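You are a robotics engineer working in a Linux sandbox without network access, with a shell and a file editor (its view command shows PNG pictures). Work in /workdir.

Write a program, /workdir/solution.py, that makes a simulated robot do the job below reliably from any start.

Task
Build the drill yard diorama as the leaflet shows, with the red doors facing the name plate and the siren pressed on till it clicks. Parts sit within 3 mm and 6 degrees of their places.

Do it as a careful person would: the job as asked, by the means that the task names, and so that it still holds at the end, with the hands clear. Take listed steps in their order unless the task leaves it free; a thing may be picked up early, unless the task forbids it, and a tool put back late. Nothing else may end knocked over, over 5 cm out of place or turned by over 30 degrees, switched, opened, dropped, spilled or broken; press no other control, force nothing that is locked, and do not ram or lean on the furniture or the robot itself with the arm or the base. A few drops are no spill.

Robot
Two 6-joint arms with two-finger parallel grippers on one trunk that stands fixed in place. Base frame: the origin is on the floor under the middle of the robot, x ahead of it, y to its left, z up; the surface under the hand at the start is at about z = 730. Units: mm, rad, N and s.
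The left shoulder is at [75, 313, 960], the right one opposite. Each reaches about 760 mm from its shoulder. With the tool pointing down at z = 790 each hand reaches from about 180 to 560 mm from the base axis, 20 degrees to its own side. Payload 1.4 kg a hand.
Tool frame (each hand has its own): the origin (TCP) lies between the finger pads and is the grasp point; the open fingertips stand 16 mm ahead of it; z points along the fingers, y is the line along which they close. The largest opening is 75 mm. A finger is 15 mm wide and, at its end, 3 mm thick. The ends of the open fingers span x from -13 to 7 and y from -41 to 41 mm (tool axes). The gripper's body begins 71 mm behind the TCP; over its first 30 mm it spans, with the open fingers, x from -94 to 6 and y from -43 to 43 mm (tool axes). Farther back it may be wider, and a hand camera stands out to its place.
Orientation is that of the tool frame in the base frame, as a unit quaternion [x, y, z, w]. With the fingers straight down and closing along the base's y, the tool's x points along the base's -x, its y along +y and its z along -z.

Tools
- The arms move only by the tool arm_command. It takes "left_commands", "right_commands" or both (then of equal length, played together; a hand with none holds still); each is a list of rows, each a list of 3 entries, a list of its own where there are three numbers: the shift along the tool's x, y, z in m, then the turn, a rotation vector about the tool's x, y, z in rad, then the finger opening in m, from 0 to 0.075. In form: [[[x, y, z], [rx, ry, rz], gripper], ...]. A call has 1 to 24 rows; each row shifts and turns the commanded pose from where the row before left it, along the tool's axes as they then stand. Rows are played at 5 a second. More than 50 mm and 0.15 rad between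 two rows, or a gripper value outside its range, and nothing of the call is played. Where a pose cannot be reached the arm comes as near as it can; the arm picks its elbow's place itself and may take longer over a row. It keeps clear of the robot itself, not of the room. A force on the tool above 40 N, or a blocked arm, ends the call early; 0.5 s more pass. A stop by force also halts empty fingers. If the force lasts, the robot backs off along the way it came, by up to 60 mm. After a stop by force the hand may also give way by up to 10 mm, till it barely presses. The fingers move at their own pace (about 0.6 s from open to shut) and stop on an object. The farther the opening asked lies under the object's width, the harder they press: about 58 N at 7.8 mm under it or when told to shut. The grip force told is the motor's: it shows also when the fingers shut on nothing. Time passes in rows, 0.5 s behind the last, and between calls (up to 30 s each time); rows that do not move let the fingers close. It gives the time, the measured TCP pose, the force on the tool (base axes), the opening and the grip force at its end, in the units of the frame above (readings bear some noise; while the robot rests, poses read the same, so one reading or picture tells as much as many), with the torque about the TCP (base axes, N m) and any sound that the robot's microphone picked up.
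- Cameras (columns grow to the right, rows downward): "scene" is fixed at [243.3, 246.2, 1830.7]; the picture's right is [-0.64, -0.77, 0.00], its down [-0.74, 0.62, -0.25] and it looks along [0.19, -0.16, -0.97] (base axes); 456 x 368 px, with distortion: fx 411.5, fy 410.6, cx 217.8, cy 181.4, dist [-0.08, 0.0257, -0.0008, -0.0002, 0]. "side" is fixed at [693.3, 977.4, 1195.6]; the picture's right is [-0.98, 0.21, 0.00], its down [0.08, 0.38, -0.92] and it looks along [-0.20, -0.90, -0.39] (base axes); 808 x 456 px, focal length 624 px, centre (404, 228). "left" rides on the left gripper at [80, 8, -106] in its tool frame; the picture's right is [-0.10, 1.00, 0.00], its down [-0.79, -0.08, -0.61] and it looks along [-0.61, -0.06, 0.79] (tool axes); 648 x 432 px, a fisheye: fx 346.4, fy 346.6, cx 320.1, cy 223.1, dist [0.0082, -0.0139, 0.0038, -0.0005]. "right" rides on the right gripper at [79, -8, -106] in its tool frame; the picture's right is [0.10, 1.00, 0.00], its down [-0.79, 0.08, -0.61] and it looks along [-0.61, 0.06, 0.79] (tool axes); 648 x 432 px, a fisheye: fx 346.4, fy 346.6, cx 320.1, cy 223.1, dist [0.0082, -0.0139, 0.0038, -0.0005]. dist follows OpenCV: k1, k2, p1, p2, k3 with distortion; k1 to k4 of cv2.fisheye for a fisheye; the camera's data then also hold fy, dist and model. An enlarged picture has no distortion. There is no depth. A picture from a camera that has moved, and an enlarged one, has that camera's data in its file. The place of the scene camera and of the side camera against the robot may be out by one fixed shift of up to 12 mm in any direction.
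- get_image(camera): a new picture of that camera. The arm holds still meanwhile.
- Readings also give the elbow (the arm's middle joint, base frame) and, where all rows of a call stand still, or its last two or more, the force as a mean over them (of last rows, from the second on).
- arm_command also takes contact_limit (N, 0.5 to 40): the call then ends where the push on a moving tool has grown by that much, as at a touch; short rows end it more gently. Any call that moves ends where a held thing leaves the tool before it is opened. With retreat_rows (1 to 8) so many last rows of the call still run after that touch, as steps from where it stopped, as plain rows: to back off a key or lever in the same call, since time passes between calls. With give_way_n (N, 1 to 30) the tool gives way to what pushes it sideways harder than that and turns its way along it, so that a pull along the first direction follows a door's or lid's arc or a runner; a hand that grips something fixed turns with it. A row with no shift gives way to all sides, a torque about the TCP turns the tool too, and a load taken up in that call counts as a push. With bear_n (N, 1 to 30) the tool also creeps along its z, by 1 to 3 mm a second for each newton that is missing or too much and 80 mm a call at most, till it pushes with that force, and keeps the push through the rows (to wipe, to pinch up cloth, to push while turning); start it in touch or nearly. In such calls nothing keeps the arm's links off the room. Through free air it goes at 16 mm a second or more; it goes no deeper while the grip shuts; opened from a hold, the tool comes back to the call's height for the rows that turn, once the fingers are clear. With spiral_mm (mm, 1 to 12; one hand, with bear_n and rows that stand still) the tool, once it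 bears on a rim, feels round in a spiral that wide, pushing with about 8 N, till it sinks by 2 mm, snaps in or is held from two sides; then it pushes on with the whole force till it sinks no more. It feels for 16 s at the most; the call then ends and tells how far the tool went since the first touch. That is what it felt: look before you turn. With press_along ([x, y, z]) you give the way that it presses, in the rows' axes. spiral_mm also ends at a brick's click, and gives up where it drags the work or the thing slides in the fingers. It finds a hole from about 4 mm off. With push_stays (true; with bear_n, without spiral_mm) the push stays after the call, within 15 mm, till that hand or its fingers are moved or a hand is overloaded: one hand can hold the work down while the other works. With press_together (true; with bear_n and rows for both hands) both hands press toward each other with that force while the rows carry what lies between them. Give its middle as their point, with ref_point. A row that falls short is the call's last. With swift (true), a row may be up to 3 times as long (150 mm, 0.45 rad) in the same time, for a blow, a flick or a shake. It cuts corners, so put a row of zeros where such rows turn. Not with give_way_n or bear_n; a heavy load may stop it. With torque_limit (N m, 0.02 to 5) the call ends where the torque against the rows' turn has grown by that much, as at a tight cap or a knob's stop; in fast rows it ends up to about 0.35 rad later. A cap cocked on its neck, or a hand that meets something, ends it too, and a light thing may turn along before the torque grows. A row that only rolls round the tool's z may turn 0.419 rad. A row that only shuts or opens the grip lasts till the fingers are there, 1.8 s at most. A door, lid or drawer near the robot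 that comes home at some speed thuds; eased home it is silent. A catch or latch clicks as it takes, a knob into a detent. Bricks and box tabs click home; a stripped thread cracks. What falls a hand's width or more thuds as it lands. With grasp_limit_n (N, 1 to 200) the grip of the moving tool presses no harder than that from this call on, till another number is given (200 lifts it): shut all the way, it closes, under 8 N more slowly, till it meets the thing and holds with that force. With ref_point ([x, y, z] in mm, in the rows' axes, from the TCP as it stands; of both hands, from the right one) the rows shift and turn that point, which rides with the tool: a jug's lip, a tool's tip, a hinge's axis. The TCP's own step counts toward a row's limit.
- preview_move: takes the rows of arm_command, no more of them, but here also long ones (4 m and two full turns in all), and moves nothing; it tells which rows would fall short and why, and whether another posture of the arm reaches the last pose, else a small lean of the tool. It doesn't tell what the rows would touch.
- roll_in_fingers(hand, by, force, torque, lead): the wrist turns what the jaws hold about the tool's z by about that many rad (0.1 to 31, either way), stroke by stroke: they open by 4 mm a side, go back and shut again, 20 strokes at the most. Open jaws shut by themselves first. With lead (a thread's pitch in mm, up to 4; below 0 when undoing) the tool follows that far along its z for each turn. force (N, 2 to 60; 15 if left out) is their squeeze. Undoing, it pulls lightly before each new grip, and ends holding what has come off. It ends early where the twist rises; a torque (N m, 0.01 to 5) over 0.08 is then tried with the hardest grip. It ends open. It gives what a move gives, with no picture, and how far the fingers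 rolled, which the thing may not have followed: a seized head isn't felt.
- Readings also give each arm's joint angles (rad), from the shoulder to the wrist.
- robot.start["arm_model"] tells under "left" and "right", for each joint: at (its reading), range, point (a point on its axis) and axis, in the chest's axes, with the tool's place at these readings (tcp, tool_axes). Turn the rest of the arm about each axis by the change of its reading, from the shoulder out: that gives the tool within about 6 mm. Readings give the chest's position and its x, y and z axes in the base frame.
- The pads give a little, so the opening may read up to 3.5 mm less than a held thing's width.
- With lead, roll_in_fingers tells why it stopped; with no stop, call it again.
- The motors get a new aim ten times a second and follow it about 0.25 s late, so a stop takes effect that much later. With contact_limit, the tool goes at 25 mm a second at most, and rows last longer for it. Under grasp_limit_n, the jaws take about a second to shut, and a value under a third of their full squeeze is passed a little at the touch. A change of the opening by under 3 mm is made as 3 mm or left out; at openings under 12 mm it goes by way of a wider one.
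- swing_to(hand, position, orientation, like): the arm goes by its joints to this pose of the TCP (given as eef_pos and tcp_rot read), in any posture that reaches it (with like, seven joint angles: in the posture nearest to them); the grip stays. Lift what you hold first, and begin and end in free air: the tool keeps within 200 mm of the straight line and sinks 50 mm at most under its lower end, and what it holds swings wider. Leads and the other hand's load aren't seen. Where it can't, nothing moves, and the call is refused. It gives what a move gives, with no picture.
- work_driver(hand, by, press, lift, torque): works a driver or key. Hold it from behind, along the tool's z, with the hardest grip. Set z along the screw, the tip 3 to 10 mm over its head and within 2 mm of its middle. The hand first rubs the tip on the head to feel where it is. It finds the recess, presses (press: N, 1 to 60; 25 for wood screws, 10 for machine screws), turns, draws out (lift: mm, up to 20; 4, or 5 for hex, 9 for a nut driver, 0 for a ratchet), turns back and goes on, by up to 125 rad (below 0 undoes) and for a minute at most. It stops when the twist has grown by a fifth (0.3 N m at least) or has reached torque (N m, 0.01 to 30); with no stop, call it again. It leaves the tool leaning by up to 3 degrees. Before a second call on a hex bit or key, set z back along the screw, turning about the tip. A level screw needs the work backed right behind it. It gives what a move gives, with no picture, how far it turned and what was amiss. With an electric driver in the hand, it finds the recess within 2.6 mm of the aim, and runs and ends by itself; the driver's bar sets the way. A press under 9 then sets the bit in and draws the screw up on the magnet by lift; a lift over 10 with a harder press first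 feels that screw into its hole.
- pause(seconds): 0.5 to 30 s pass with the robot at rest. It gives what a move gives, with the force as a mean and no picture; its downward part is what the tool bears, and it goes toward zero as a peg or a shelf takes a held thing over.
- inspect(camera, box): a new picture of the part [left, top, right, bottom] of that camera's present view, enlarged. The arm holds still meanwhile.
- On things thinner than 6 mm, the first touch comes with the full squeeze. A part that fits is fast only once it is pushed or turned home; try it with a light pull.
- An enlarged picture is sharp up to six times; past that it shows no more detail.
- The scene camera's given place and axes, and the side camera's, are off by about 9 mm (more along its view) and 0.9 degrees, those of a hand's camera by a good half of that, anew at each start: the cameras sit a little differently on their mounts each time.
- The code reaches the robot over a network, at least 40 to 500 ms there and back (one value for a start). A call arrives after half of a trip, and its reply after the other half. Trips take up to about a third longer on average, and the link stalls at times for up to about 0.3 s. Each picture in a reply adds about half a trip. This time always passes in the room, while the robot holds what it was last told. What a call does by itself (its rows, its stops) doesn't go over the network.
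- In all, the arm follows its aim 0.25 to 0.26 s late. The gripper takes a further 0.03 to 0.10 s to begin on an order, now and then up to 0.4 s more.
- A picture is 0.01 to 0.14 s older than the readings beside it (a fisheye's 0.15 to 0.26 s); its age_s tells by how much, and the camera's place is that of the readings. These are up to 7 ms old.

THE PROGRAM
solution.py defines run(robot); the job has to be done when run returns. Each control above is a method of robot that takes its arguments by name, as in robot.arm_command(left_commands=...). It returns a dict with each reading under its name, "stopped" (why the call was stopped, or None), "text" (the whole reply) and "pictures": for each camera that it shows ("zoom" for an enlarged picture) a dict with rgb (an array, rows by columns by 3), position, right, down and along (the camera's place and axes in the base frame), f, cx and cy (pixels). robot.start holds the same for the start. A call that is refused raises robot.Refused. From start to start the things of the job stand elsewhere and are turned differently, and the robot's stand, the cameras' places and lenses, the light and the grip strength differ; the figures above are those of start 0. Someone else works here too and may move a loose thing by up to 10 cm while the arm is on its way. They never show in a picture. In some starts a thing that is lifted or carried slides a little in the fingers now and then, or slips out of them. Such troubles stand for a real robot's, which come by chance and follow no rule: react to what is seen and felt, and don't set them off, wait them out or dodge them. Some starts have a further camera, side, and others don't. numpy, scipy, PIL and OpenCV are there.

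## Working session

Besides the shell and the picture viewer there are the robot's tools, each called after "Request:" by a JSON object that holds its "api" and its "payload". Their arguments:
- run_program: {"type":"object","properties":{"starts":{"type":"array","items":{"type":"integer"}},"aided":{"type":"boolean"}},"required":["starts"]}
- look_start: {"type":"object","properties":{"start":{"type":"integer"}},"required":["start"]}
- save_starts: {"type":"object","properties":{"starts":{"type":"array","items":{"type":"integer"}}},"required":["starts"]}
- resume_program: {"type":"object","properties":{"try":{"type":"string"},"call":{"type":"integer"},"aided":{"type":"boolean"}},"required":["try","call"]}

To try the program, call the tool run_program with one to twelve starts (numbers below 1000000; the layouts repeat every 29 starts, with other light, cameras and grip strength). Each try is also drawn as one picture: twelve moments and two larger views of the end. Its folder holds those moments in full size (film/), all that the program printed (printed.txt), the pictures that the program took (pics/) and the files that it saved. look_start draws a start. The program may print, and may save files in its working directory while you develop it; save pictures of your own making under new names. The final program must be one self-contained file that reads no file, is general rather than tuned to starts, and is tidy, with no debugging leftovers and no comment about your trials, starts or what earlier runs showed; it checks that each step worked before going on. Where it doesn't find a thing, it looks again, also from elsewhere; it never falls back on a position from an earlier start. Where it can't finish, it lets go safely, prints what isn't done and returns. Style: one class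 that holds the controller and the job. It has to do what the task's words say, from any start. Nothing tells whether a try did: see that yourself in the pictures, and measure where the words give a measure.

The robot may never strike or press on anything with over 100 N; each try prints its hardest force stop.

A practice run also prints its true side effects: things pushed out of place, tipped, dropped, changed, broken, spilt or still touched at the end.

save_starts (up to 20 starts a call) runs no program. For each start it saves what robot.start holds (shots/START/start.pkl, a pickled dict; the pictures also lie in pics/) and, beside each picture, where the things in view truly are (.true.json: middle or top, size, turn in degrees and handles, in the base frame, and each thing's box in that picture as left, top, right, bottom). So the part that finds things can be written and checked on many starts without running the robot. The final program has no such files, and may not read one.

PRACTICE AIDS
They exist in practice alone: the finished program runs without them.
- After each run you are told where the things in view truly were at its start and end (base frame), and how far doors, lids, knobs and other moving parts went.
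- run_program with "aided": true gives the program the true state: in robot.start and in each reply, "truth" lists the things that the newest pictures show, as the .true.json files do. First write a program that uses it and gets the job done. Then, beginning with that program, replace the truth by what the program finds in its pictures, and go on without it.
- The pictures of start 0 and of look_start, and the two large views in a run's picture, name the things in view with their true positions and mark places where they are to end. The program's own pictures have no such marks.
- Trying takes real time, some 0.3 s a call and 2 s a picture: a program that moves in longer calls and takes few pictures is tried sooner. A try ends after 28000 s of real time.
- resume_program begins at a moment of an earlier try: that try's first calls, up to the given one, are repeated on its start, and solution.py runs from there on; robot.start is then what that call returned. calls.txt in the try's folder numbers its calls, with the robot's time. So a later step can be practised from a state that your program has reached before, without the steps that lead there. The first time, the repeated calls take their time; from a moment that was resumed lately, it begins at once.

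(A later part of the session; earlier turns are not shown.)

Request:
{"api": "run_program", "payload": {"starts": [463,464,465,466,467,468,469,470,471,473,474,476]}}

```text
start 463: the program ran to its end; ended at 514 s after 360 calls; force stops 0; side effects: none; picture: runs/049_start463/film.png
truly, at the start (base frame, mm): tower ground storey middle [412.0, 303.0, 768.0], turned -90.0 degrees; tower window storey middle [636.0, 338.0, 765.0], turned 177.0 degrees; tower window storey middle [621.0, 181.0, 768.0], turned -126.0 degrees; tower roof deck middle [319.0, 332.0, 754.0], turned -140.0 degrees; model pump house middle [644.0, -36.0, 763.0], turned -85.0 degrees; pump house roof middle [298.0, 12.0, 752.0], turned 106.0 degrees; model water butt middle [382.0, -215.0, 758.0], turned -168.0 degrees; model lantern post middle [492.0, -217.0, 787.0], turned -90.0 degrees; model lantern post middle [552.0, -217.0, 787.0], turned -90.0 degrees; model siren middle [314.0, -111.0, 748.0], turned 69.0 degrees; diorama base middle [462.0, 103.0, 750.0], turned -90.0 degrees; diorama project board middle [462.0, 103.0, 739.0], turned -90.0 degrees
truly, at the end (base frame, mm): tower ground storey middle [486.0, 175.0, 782.0], turned -90.0 degrees; tower window storey middle [486.0, 175.0, 882.0], turned 180.0 degrees; tower window storey middle [486.0, 175.0, 832.0], turned 180.0 degrees; tower roof deck middle [486.0, 174.0, 918.0], turned -90.0 degrees; model pump house middle [488.0, 75.0, 781.0], turned -90.0 degrees; pump house roof middle [488.0, 75.0, 814.0], turned 90.0 degrees; model water butt middle [496.0, -1.0, 772.0], turned -79.0 degrees; model lantern post middle [416.0, 211.0, 792.0], turned -89.0 degrees; model lantern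 post middle [416.0, -5.0, 792.0], turned 147.0 degrees; model siren middle [486.0, 174.0, 936.0], turned -18.0 degrees
The diorama is built.

start 464: the program ran to its end; ended at 567 s after 371 calls; force stops 0; side effects: none; picture: runs/049_start464/film.png
truly, at the start (base frame, mm): tower ground storey middle [377.0, 228.0, 768.0], turned -3.0 degrees; tower window storey middle [572.0, 283.0, 768.0], turned 165.0 degrees; tower window storey middle [685.0, 309.0, 766.0], turned -157.0 degrees; tower roof deck middle [451.0, 475.0, 754.0], turned -131.0 degrees; model pump house middle [680.0, 145.0, 766.0], turned -108.0 degrees; pump house roof middle [350.0, -110.0, 752.0], turned -128.0 degrees; model water butt middle [407.0, -292.0, 749.0], turned -163.0 degrees; model lantern post middle [542.0, -217.0, 787.0], turned -90.0 degrees; model lantern post middle [602.0, -217.0, 787.0], turned -90.0 degrees; model siren middle [393.0, 14.0, 748.0], turned -132.0 degrees; diorama base middle [512.0, 103.0, 750.0], turned -90.0 degrees; diorama project board middle [512.0, 103.0, 739.0], turned -90.0 degrees
truly, at the end (base frame, mm): tower ground storey middle [536.0, 175.0, 782.0], turned -90.0 degrees; tower window storey middle [536.0, 175.0, 832.0], turned 0.0 degrees; tower window storey middle [537.0, 175.0, 882.0], turned 180.0 degrees; tower roof deck middle [537.0, 175.0, 918.0], turned 180.0 degrees; model pump house middle [538.0, 75.0, 781.0], turned -90.0 degrees; pump house roof middle [538.0, 74.0, 814.0], turned -90.0 degrees; model water butt middle [546.0, -1.0, 772.0], turned -178.0 degrees; model lantern post middle [466.0, 211.0, 792.0], turned -62.0 degrees; model lantern post middle [466.0, -5.0, 792.0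], turned -102.0 degrees; model siren middle [537.0, 175.0, 936.0], turned -150.0 degrees
Setback: the pump house is not where it was
Setback: the pump house is not to be seen in the fingers
The diorama is built.

start 465: the program ran to its end; ended at 524 s after 374 calls; force stops 0; side effects: none; picture: runs/049_start465/film.png
truly, at the start (base frame, mm): tower ground storey middle [257.0, 185.0, 768.0], turned 71.0 degrees; tower window storey middle [561.0, 152.0, 768.0], turned -160.0 degrees; tower window storey middle [495.0, 482.0, 768.0], turned 134.0 degrees; tower roof deck middle [323.0, 388.0, 754.0], turned 29.0 degrees; model pump house middle [569.0, -72.0, 767.0], turned 81.0 degrees; pump house roof middle [332.0, -140.0, 752.0], turned 157.0 degrees; model water butt middle [347.0, -303.0, 744.0], turned -180.0 degrees; model lantern post middle [442.0, -217.0, 787.0], turned -90.0 degrees; model lantern post middle [502.0, -217.0, 787.0], turned -90.0 degrees; model siren middle [292.0, -56.0, 748.0], turned 154.0 degrees; diorama base middle [412.0, 103.0, 750.0], turned -90.0 degrees; diorama project board middle [412.0, 103.0, 739.0], turned -90.0 degrees
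truly, at the end (base frame, mm): tower ground storey middle [436.0, 175.0, 782.0], turned -90.0 degrees; tower window storey middle [436.0, 175.0, 832.0], turned 90.0 degrees; tower window storey middle [436.0, 174.0, 882.0], turned -90.0 degrees; tower roof deck middle [436.0, 175.0, 918.0], turned 90.0 degrees; model pump house middle [438.0, 75.0, 781.0], turned -90.0 degrees; pump house roof middle [438.0, 75.0, 814.0], turned 90.0 degrees; model water butt middle [446.0, -1.0, 772.0], turned -22.0 degrees; model lantern post middle [366.0, 211.0, 792.0], turned -27.0 degrees; model lantern post middle [366.0, -5.0, 792.0], turned -61.0 degrees; model siren middle [436.0, 175.0, 936.0], turned 140.0 degrees
Setback: the water butt is not where it was
The diorama is built.

start 466: the program ran to its end; ended at 440 s after 304 calls; force stops 0; side effects: none; picture: runs/049_start466/film.png
truly, at the start (base frame, mm): tower ground storey middle [308.0, 311.0, 768.0], turned 69.0 degrees; tower window storey middle [590.0, 145.0, 765.0], turned -38.0 degrees; tower window storey middle [480.0, 456.0, 768.0], turned -14.0 degrees; tower roof deck middle [371.0, 424.0, 754.0], turned -84.0 degrees; model pump house middle [537.0, -135.0, 767.0], turned -95.0 degrees; pump house roof middle [417.0, -112.0, 752.0], turned -90.0 degrees; model water butt middle [290.0, -238.0, 758.0], turned 36.0 degrees; model lantern post middle [442.0, -217.0, 787.0], turned -90.0 degrees; model lantern post middle [502.0, -217.0, 787.0], turned -90.0 degrees; model siren middle [286.0, -8.0, 748.0], turned -131.0 degrees; diorama base middle [412.0, 103.0, 750.0], turned -90.0 degrees; diorama project board middle [412.0, 103.0, 739.0], turned -90.0 degrees
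truly, at the end (base frame, mm): tower ground storey middle [436.0, 175.0, 782.0], turned -90.0 degrees; tower window storey middle [436.0, 175.0, 832.0], turned -90.0 degrees; tower window storey middle [436.0, 176.0, 882.0], turned -90.0 degrees; tower roof deck middle [437.0, 176.0, 918.0], turned -180.0 degrees; model pump house middle [438.0, 75.0, 781.0], turned -90.0 degrees; pump house roof middle [438.0, 75.0, 814.0], turned -90.0 degrees; model water butt middle [446.0, -1.0, 772.0], turned -23.0 degrees; model lantern post middle [366.0, 211.0, 792.0], turned -29.0 degrees; model lantern post middle [366.0, -5.0, 792.0], turned 134.0 degrees; model siren middle [437.0, 176.0, 936.0], turned -73.0 degrees; diorama base middle [412.0, 103.0, 750.0], turned -90.0 degrees
The diorama is built.

start 467: the program ran to its end; ended at 841 s after 442 calls; force stops 0; side effects: none; picture: runs/049_start467/film.png
truly, at the start (base frame, mm): tower ground storey middle [367.0, 245.0, 768.0], turned 140.0 degrees; tower window storey middle [486.0, 325.0, 768.0], turned 23.0 degrees; tower window storey middle [649.0, 397.0, 768.0], turned -76.0 degrees; tower roof deck middle [392.0, 419.0, 754.0], turned -164.0 degrees; model pump house middle [713.0, -180.0, 763.0], turned 113.0 degrees; pump house roof middle [517.0, -112.0, 752.0], turned -90.0 degrees; model water butt middle [366.0, -198.0, 758.0], turned 156.0 degrees; model lantern post middle [542.0, -217.0, 787.0], turned -90.0 degrees; model lantern post middle [602.0, -217.0, 787.0], turned -90.0 degrees; model siren middle [417.0, -68.0, 748.0], turned 35.0 degrees; diorama base middle [512.0, 103.0, 750.0], turned -90.0 degrees; diorama project board middle [512.0, 103.0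, 739.0], turned -90.0 degrees
truly, at the end (base frame, mm): tower ground storey middle [536.0, 175.0, 782.0], turned -90.0 degrees; tower window storey middle [536.0, 175.0, 832.0], turned -180.0 degrees; tower window storey middle [535.0, 175.0, 882.0], turned -90.0 degrees; tower roof deck middle [536.0, 175.0, 918.0], turned -180.0 degrees; model pump house middle [538.0, 75.0, 781.0], turned -90.0 degrees; pump house roof middle [539.0, 76.0, 814.0], turned -90.0 degrees; model water butt middle [546.0, -1.0, 772.0], turned -136.0 degrees; model lantern post middle [466.0, 211.0, 792.0], turned 135.0 degrees; model lantern post middle [466.0, -5.0, 793.0], turned -102.0 degrees; model siren middle [536.0, 175.0, 936.0], turned -55.0 degrees
Setback: the siren does not go into its place
The diorama is built.

start 468: the program ran to its end; ended at 723 s after 461 calls; force stops 0; side effects: none; picture: runs/049_start468/film.png
truly, at the start (base frame, mm): tower ground storey middle [343.0, 222.0, 768.0], turned -92.0 degrees; tower window storey middle [639.0, 161.0, 765.0], turned -114.0 degrees; tower window storey middle [609.0, 420.0, 768.0], turned 111.0 degrees; tower roof deck middle [380.0, 459.0, 754.0], turned 61.0 degrees; model pump house middle [482.0, -301.0, 763.0], turned 6.0 degrees; pump house roof middle [413.0, -99.0, 752.0], turned 58.0 degrees; model water butt middle [348.0, -208.0, 758.0], turned 165.0 degrees; model lantern post middle [492.0, -217.0, 787.0], turned -90.0 degrees; model lantern post middle [552.0, -217.0, 787.0], turned -90.0 degrees; model siren middle [285.0, -104.0, 740.0], turned -89.0 degrees; diorama base middle [462.0, 103.0, 750.0], turned -90.0 degrees; diorama project board middle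 [462.0, 103.0, 739.0], turned -90.0 degrees
truly, at the end (base frame, mm): tower ground storey middle [486.0, 175.0, 782.0], turned -91.0 degrees; tower window storey middle [486.0, 174.0, 832.0], turned 179.0 degrees; tower window storey middle [486.0, 174.0, 882.0], turned 89.0 degrees; tower roof deck middle [486.0, 174.0, 918.0], turned 179.0 degrees; model pump house middle [488.0, 75.0, 781.0], turned -90.0 degrees; pump house roof middle [489.0, 75.0, 814.0], turned 90.0 degrees; model water butt middle [496.0, -1.0, 772.0], turned -45.0 degrees; model lantern post middle [416.0, 211.0, 792.0], turned -29.0 degrees; model lantern post middle [416.0, -5.0, 792.0], turned -61.0 degrees; model siren middle [486.0, 174.0, 936.0], turned 88.0 degrees
Setback: the left arm was stopped: stopped in row 1 (left hand): the held thing left the tool; the commanded pose is now the measured one
The diorama is built.

start 469: the program ran to its end; ended at 501 s after 332 calls; force stops 0; side effects: none; picture: runs/049_start469/film.png
truly, at the start (base frame, mm): tower ground storey middle [328.0, 85.0, 768.0], turned 166.0 degrees; tower window storey middle [538.0, 329.0, 768.0], turned 4.0 degrees; tower window storey middle [591.0, 177.0, 768.0], turned 102.0 degrees; tower roof deck middle [364.0, 339.0, 754.0], turned 112.0 degrees; model pump house middle [582.0, 43.0, 767.0], turned 84.0 degrees; pump house roof middle [310.0, -57.0, 752.0], turned -34.0 degrees; model water butt middle [384.0, -326.0, 758.0], turned -34.0 degrees; model lantern post middle [492.0, -317.0, 787.0], turned -90.0 degrees; model lantern post middle [552.0, -317.0, 787.0], turned -90.0 degrees; model siren middle [355.0, -216.0, 748.0], turned -172.0 degrees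; diorama base middle [462.0, 3.0, 750.0], turned -90.0 degrees; diorama project board middle [462.0, 3.0, 739.0], turned -90.0 degrees
truly, at the end (base frame, mm): tower ground storey middle [486.0, 75.0, 782.0], turned -90.0 degrees; tower window storey middle [486.0, 74.0, 882.0], turned 90.0 degrees; tower window storey middle [486.0, 74.0, 832.0], turned 90.0 degrees; tower roof deck middle [487.0, 74.0, 918.0], turned 90.0 degrees; model pump house middle [488.0, -25.0, 781.0], turned -90.0 degrees; pump house roof middle [488.0, -26.0, 814.0], turned 90.0 degrees; model water butt middle [496.0, -102.0, 772.0], turned -125.0 degrees; model lantern post middle [416.0, 111.0, 792.0], turned -32.0 degrees; model lantern post middle [416.0, -105.0, 792.0], turned 150.0 degrees; model siren middle [487.0, 74.0, 936.0], turned 159.0 degrees; diorama base middle [462.0, 3.0, 750.0], turned -90.0 degrees; diorama project board middle [462.0, 3.0, 739.0], turned -90.0 degrees
The diorama is built.

start 470: the program ran to its end; ended at 457 s after 334 calls; force stops 0; side effects: none; picture: runs/049_start470/film.png
truly, at the start (base frame, mm): tower ground storey middle [287.0, 236.0, 766.0], turned 18.0 degrees; tower window storey middle [605.0, 243.0, 768.0], turned -155.0 degrees; tower window storey middle [562.0, 397.0, 768.0], turned -32.0 degrees; tower roof deck middle [350.0, 355.0, 754.0], turned 27.0 degrees; model pump house middle [619.0, 138.0, 767.0], turned 62.0 degrees; pump house roof middle [475.0, -97.0, 752.0], turned -80.0 degrees; model water butt middle [395.0, -274.0, 758.0], turned 42.0 degrees; model lantern post middle [492.0, -217.0, 787.0], turned -90.0 degrees; model lantern post middle [552.0, -217.0,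 787.0], turned -90.0 degrees; model siren middle [366.0, -129.0, 748.0], turned 28.0 degrees; diorama base middle [462.0, 103.0, 750.0], turned -90.0 degrees; diorama project board middle [462.0, 103.0, 739.0], turned -90.0 degrees
truly, at the end (base frame, mm): tower ground storey middle [486.0, 175.0, 782.0], turned -90.0 degrees; tower window storey middle [486.0, 174.0, 832.0], turned 90.0 degrees; tower window storey middle [486.0, 174.0, 882.0], turned 0.0 degrees; tower roof deck middle [486.0, 175.0, 918.0], turned 180.0 degrees; model pump house middle [488.0, 75.0, 781.0], turned -90.0 degrees; pump house roof middle [488.0, 75.0, 814.0], turned -90.0 degrees; model water butt middle [496.0, -1.0, 772.0], turned -107.0 degrees; model lantern post middle [416.0, 211.0, 792.0], turned -90.0 degrees; model lantern post middle [416.0, -5.0, 792.0], turned 165.0 degrees; model siren middle [486.0, 175.0, 936.0], turned 13.0 degrees
The diorama is built.

start 471: the program ran to its end; ended at 478 s after 352 calls; force stops 0; side effects: none; picture: runs/049_start471/film.png
truly, at the start (base frame, mm): tower ground storey middle [387.0, 217.0, 768.0], turned 147.0 degrees; tower window storey middle [501.0, 391.0, 768.0], turned 156.0 degrees; tower window storey middle [601.0, 401.0, 768.0], turned 40.0 degrees; tower roof deck middle [409.0, 331.0, 754.0], turned 75.0 degrees; model pump house middle [659.0, -2.0, 767.0], turned -168.0 degrees; pump house roof middle [370.0, -27.0, 752.0], turned 173.0 degrees; model water butt middle [456.0, -316.0, 758.0], turned -107.0 degrees; model lantern post middle [542.0, -267.0, 787.0], turned -90.0 degrees; model lantern post middle [602.0, -267.0, 787.0], turned -90.0 degrees; model siren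 middle [403.0, -142.0, 748.0], turned -13.0 degrees; diorama base middle [512.0, 53.0, 750.0], turned -90.0 degrees; diorama project board middle [512.0, 53.0, 739.0], turned -90.0 degrees
truly, at the end (base frame, mm): tower ground storey middle [536.0, 125.0, 782.0], turned -90.0 degrees; tower window storey middle [537.0, 124.0, 832.0], turned 180.0 degrees; tower window storey middle [537.0, 124.0, 882.0], turned 0.0 degrees; tower roof deck middle [537.0, 123.0, 918.0], turned 90.0 degrees; model pump house middle [538.0, 25.0, 781.0], turned -90.0 degrees; pump house roof middle [537.0, 25.0, 814.0], turned -90.0 degrees; model water butt middle [546.0, -51.0, 772.0], turned -135.0 degrees; model lantern post middle [466.0, 161.0, 792.0], turned -77.0 degrees; model lantern post middle [466.0, -55.0, 792.0], turned -103.0 degrees; model siren middle [537.0, 123.0, 936.0], turned -43.0 degrees
Setback: the left arm was stopped: stopped in row 6 (left hand): the held thing left the tool; the commanded pose is now the measured one
The diorama is built.

start 473: the program ran to its end; ended at 474 s after 330 calls; force stops 0; side effects: none; picture: runs/049_start473/film.png
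truly, at the start (base frame, mm): tower ground storey middle [362.0, 303.0, 768.0], turned -90.0 degrees; tower window storey middle [541.0, 224.0, 768.0], turned 27.0 degrees; tower window storey middle [565.0, 109.0, 768.0], turned -10.0 degrees; tower roof deck middle [335.0, 474.0, 754.0], turned 55.0 degrees; model pump house middle [585.0, -198.0, 765.0], turned 7.0 degrees; pump house roof middle [248.0, -57.0, 752.0], turned 157.0 degrees; model water butt middle [346.0, -236.0, 758.0], turned -166.0 degrees; model lantern post middle [442.0, -217.0, 787.0], turned -90.0 degrees; model lantern post middle [502.0, -217.0, 787.0], turned -90.0 degrees; model siren middle [242.0, 23.0, 739.0], turned 49.0 degrees; diorama base middle [412.0, 103.0, 750.0], turned -90.0 degrees; diorama project board middle [412.0, 103.0, 739.0], turned -90.0 degrees; diorama leaflet middle [744.0, 168.0, 863.0], turned -88.0 degrees
truly, at the end (base frame, mm): tower ground storey middle [436.0, 175.0, 782.0], turned -90.0 degrees; tower window storey middle [436.0, 174.0, 832.0], turned 0.0 degrees; tower window storey middle [436.0, 174.0, 882.0], turned 0.0 degrees; tower roof deck middle [436.0, 174.0, 918.0], turned 90.0 degrees; model pump house middle [438.0, 75.0, 781.0], turned -90.0 degrees; pump house roof middle [438.0, 75.0, 814.0], turned -90.0 degrees; model water butt middle [446.0, -1.0, 772.0], turned 75.0 degrees; model lantern post middle [366.0, 211.0, 792.0], turned -163.0 degrees; model lantern post middle [366.0, -5.0, 793.0], turned -32.0 degrees; model siren middle [436.0, 174.0, 936.0], turned 106.0 degrees
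The diorama is built.

start 474: the program ran to its end; ended at 538 s after 362 calls; force stops 0; side effects: none; picture: runs/049_start474/film.png
truly, at the start (base frame, mm): tower ground storey middle [240.0, 248.0, 766.0], turned -89.0 degrees; tower window storey middle [428.0, 318.0, 768.0], turned -167.0 degrees; tower window storey middle [540.0, 298.0, 768.0], turned 180.0 degrees; tower roof deck middle [340.0, 360.0, 754.0], turned -32.0 degrees; model pump house middle [533.0, -94.0, 767.0], turned -103.0 degrees; pump house roof middle [344.0, -137.0, 752.0], turned 177.0 degrees; model water butt middle [276.0, -251.0, 758.0], turned -11.0 degrees; model lantern post middle [442.0, -267.0, 787.0], turned -90.0 degrees; model lantern post middle [502.0, -267.0, 787.0], turned -90.0 degrees; model siren middle [235.0, -172.0, 739.0], turned -10.0 degrees; diorama base middle [412.0, 53.0, 750.0], turned -90.0 degrees; diorama project board middle [412.0, 53.0, 739.0], turned -90.0 degrees; diorama leaflet middle [717.0, -62.0, 863.0], turned -88.0 degrees
truly, at the end (base frame, mm): tower ground storey middle [436.0, 125.0, 782.0], turned -90.0 degrees; tower window storey middle [436.0, 125.0, 832.0], turned 90.0 degrees; tower window storey middle [436.0, 125.0, 882.0], turned -90.0 degrees; tower roof deck middle [437.0, 124.0, 918.0], turned -180.0 degrees; model pump house middle [438.0, 25.0, 781.0], turned -90.0 degrees; pump house roof middle [437.0, 25.0, 814.0], turned -90.0 degrees; model water butt middle [446.0, -51.0, 772.0], turned -102.0 degrees; model lantern post middle [366.0, 161.0, 792.0], turned 1.0 degrees; model lantern post middle [366.0, -55.0, 792.0], turned 134.0 degrees; model siren middle [437.0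, 124.0, 936.0], turned 157.0 degrees; diorama base middle [412.0, 53.0, 750.0], turned -90.0 degrees
Setback: the left arm has no free way
The diorama is built.

start 476: the program ran to its end; ended at 481 s after 337 calls; force stops 0; side effects: none; picture: runs/049_start476/film.png
truly, at the start (base frame, mm): tower ground storey middle [308.0, 255.0, 768.0], turned 89.0 degrees; tower window storey middle [543.0, 116.0, 768.0], turned -31.0 degrees; tower window storey middle [520.0, 421.0, 768.0], turned -169.0 degrees; tower roof deck middle [321.0, 370.0, 754.0], turned -59.0 degrees; model pump house middle [542.0, -79.0, 767.0], turned -85.0 degrees; pump house roof middle [243.0, -18.0, 751.0], turned 179.0 degrees; model water butt middle [328.0, -291.0, 758.0], turned -88.0 degrees; model lantern post middle [442.0, -267.0, 787.0], turned -90.0 degrees; model lantern post middle [502.0, -267.0, 787.0], turned -90.0 degrees; model siren middle [384.0, -171.0, 748.0], turned 28.0 degrees; diorama base middle [412.0, 53.0, 750.0], turned -90.0 degrees; diorama project board middle [412.0, 53.0, 739.0], turned -90.0 degrees; diorama leaflet middle [743.0, 61.0, 863.0], turned -79.0 degrees
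truly, at the end (base frame, mm): tower ground storey middle [436.0, 125.0, 782.0], turned -90.0 degrees; tower window storey middle [436.0, 125.0, 832.0], turned -90.0 degrees; tower window storey middle [436.0, 125.0, 882.0], turned -90.0 degrees; tower roof deck middle [436.0, 124.0, 918.0], turned 0.0 degrees; model pump house middle [438.0, 25.0, 781.0], turned -90.0 degrees; pump house roof middle [437.0, 25.0, 814.0], turned -90.0 degrees; model water butt middle [446.0, -51.0, 772.0], turned 178.0 degrees; model lantern post middle [366.0, 161.0, 792.0], turned -104.0 degrees; model lantern post middle [366.0, -55.0, 792.0], turned 149.0 degrees; model siren middle [436.0, 124.0, 936.0], turned 129.0 degrees
The diorama is built.
```

```bash
cd /workdir; cmp solution.py runs/049_start476/solution.py && cmp solution.py dev/good_048.py && echo "same file"; grep -c "left the tool" runs/04[89]_*/printed.txt | grep -v ":0"
python3 - <<'E'
import cv2,glob,numpy as np
def im(p,s):
    i=cv2.resize(cv2.imread(p),s); cv2.putText(i,p.split('/')[1][-3:]+' '+p.split('/')[-1][:-4],(4,16),0,0.5,(0,255,255),2); return i
top=[im(sorted(glob.glob(f'runs/049_start{s}/pics/*_left.png'))[-1],(600,400)) for s in (471,476)]
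f=[p for p in sorted(glob.glob('runs/049_start464/pics/*.png')) if p.endswith(('left.png','right.png')) and 60<int(p.split('/')[-1][:3])<175]
print([p.split('/')[-1][:-4] for p in f])
f=f[:24]; rows=[np.hstack([im(p,(200,134)) for p in f[i:i+6]]) for i in range(0,len(f)//6*6,6)]
cv2.imwrite('/tmp/end.png',np.vstack([np.hstack(top)]+rows))
E
```

```text
same file
runs/048_start454/printed.txt:1
runs/048_start456/printed.txt:1
runs/049_start468/printed.txt:1
runs/049_start471/printed.txt:1
['061_right', '067_right', '074_left', '080_left', '085_left', '088_left', '090_left', '096_left', '099_left', '101_left', '105_left', '107_left', '109_left', '111_left', '113_left', '116_left', '118_left', '122_left', '125_left', '127_left', '131_left', '135_left', '137_left', '139_left', '141_left', '143_left', '148_left', '150_left', '152_left', '156_left', '158_left', '160_left', '162_left', '165_left', '167_left', '171_left', '173_left']
```

View /tmp/end.png

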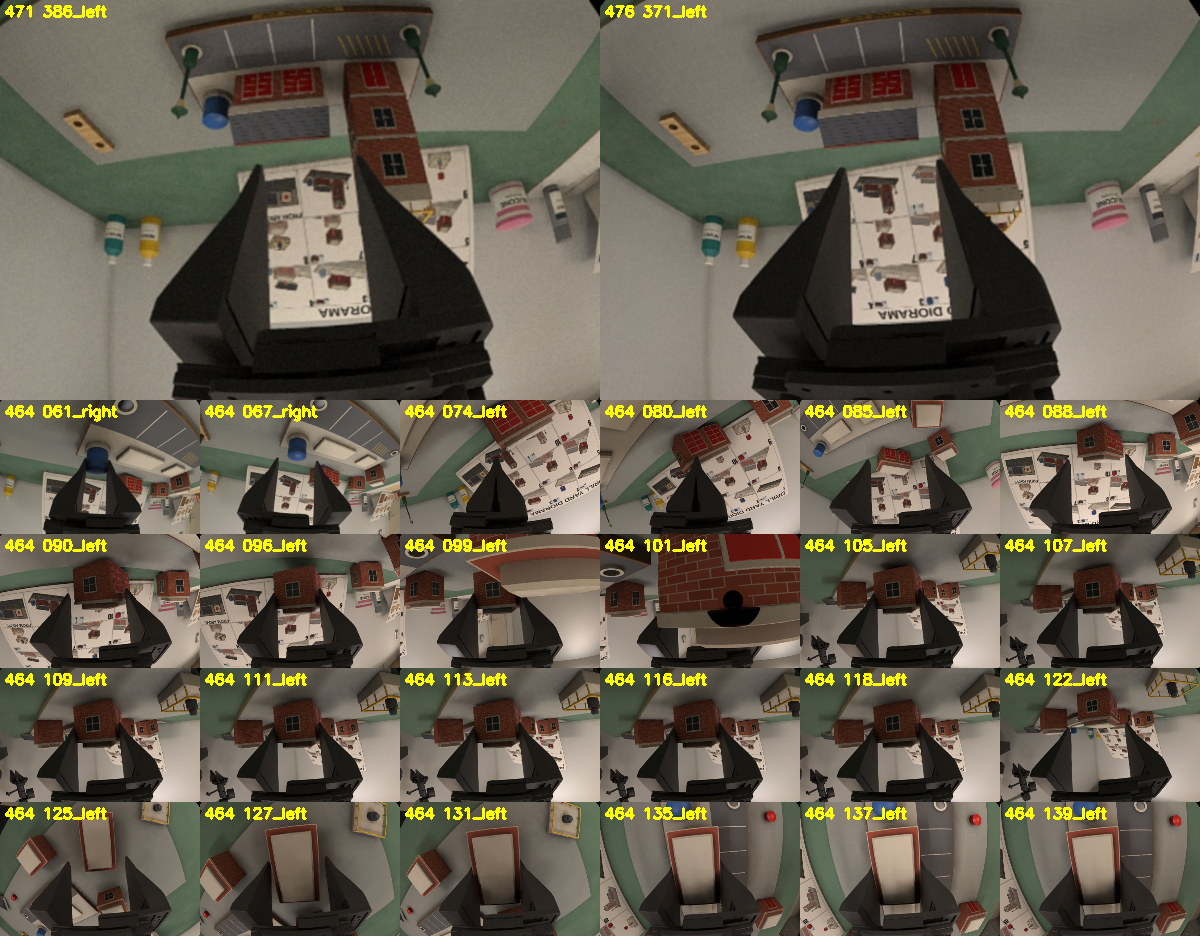

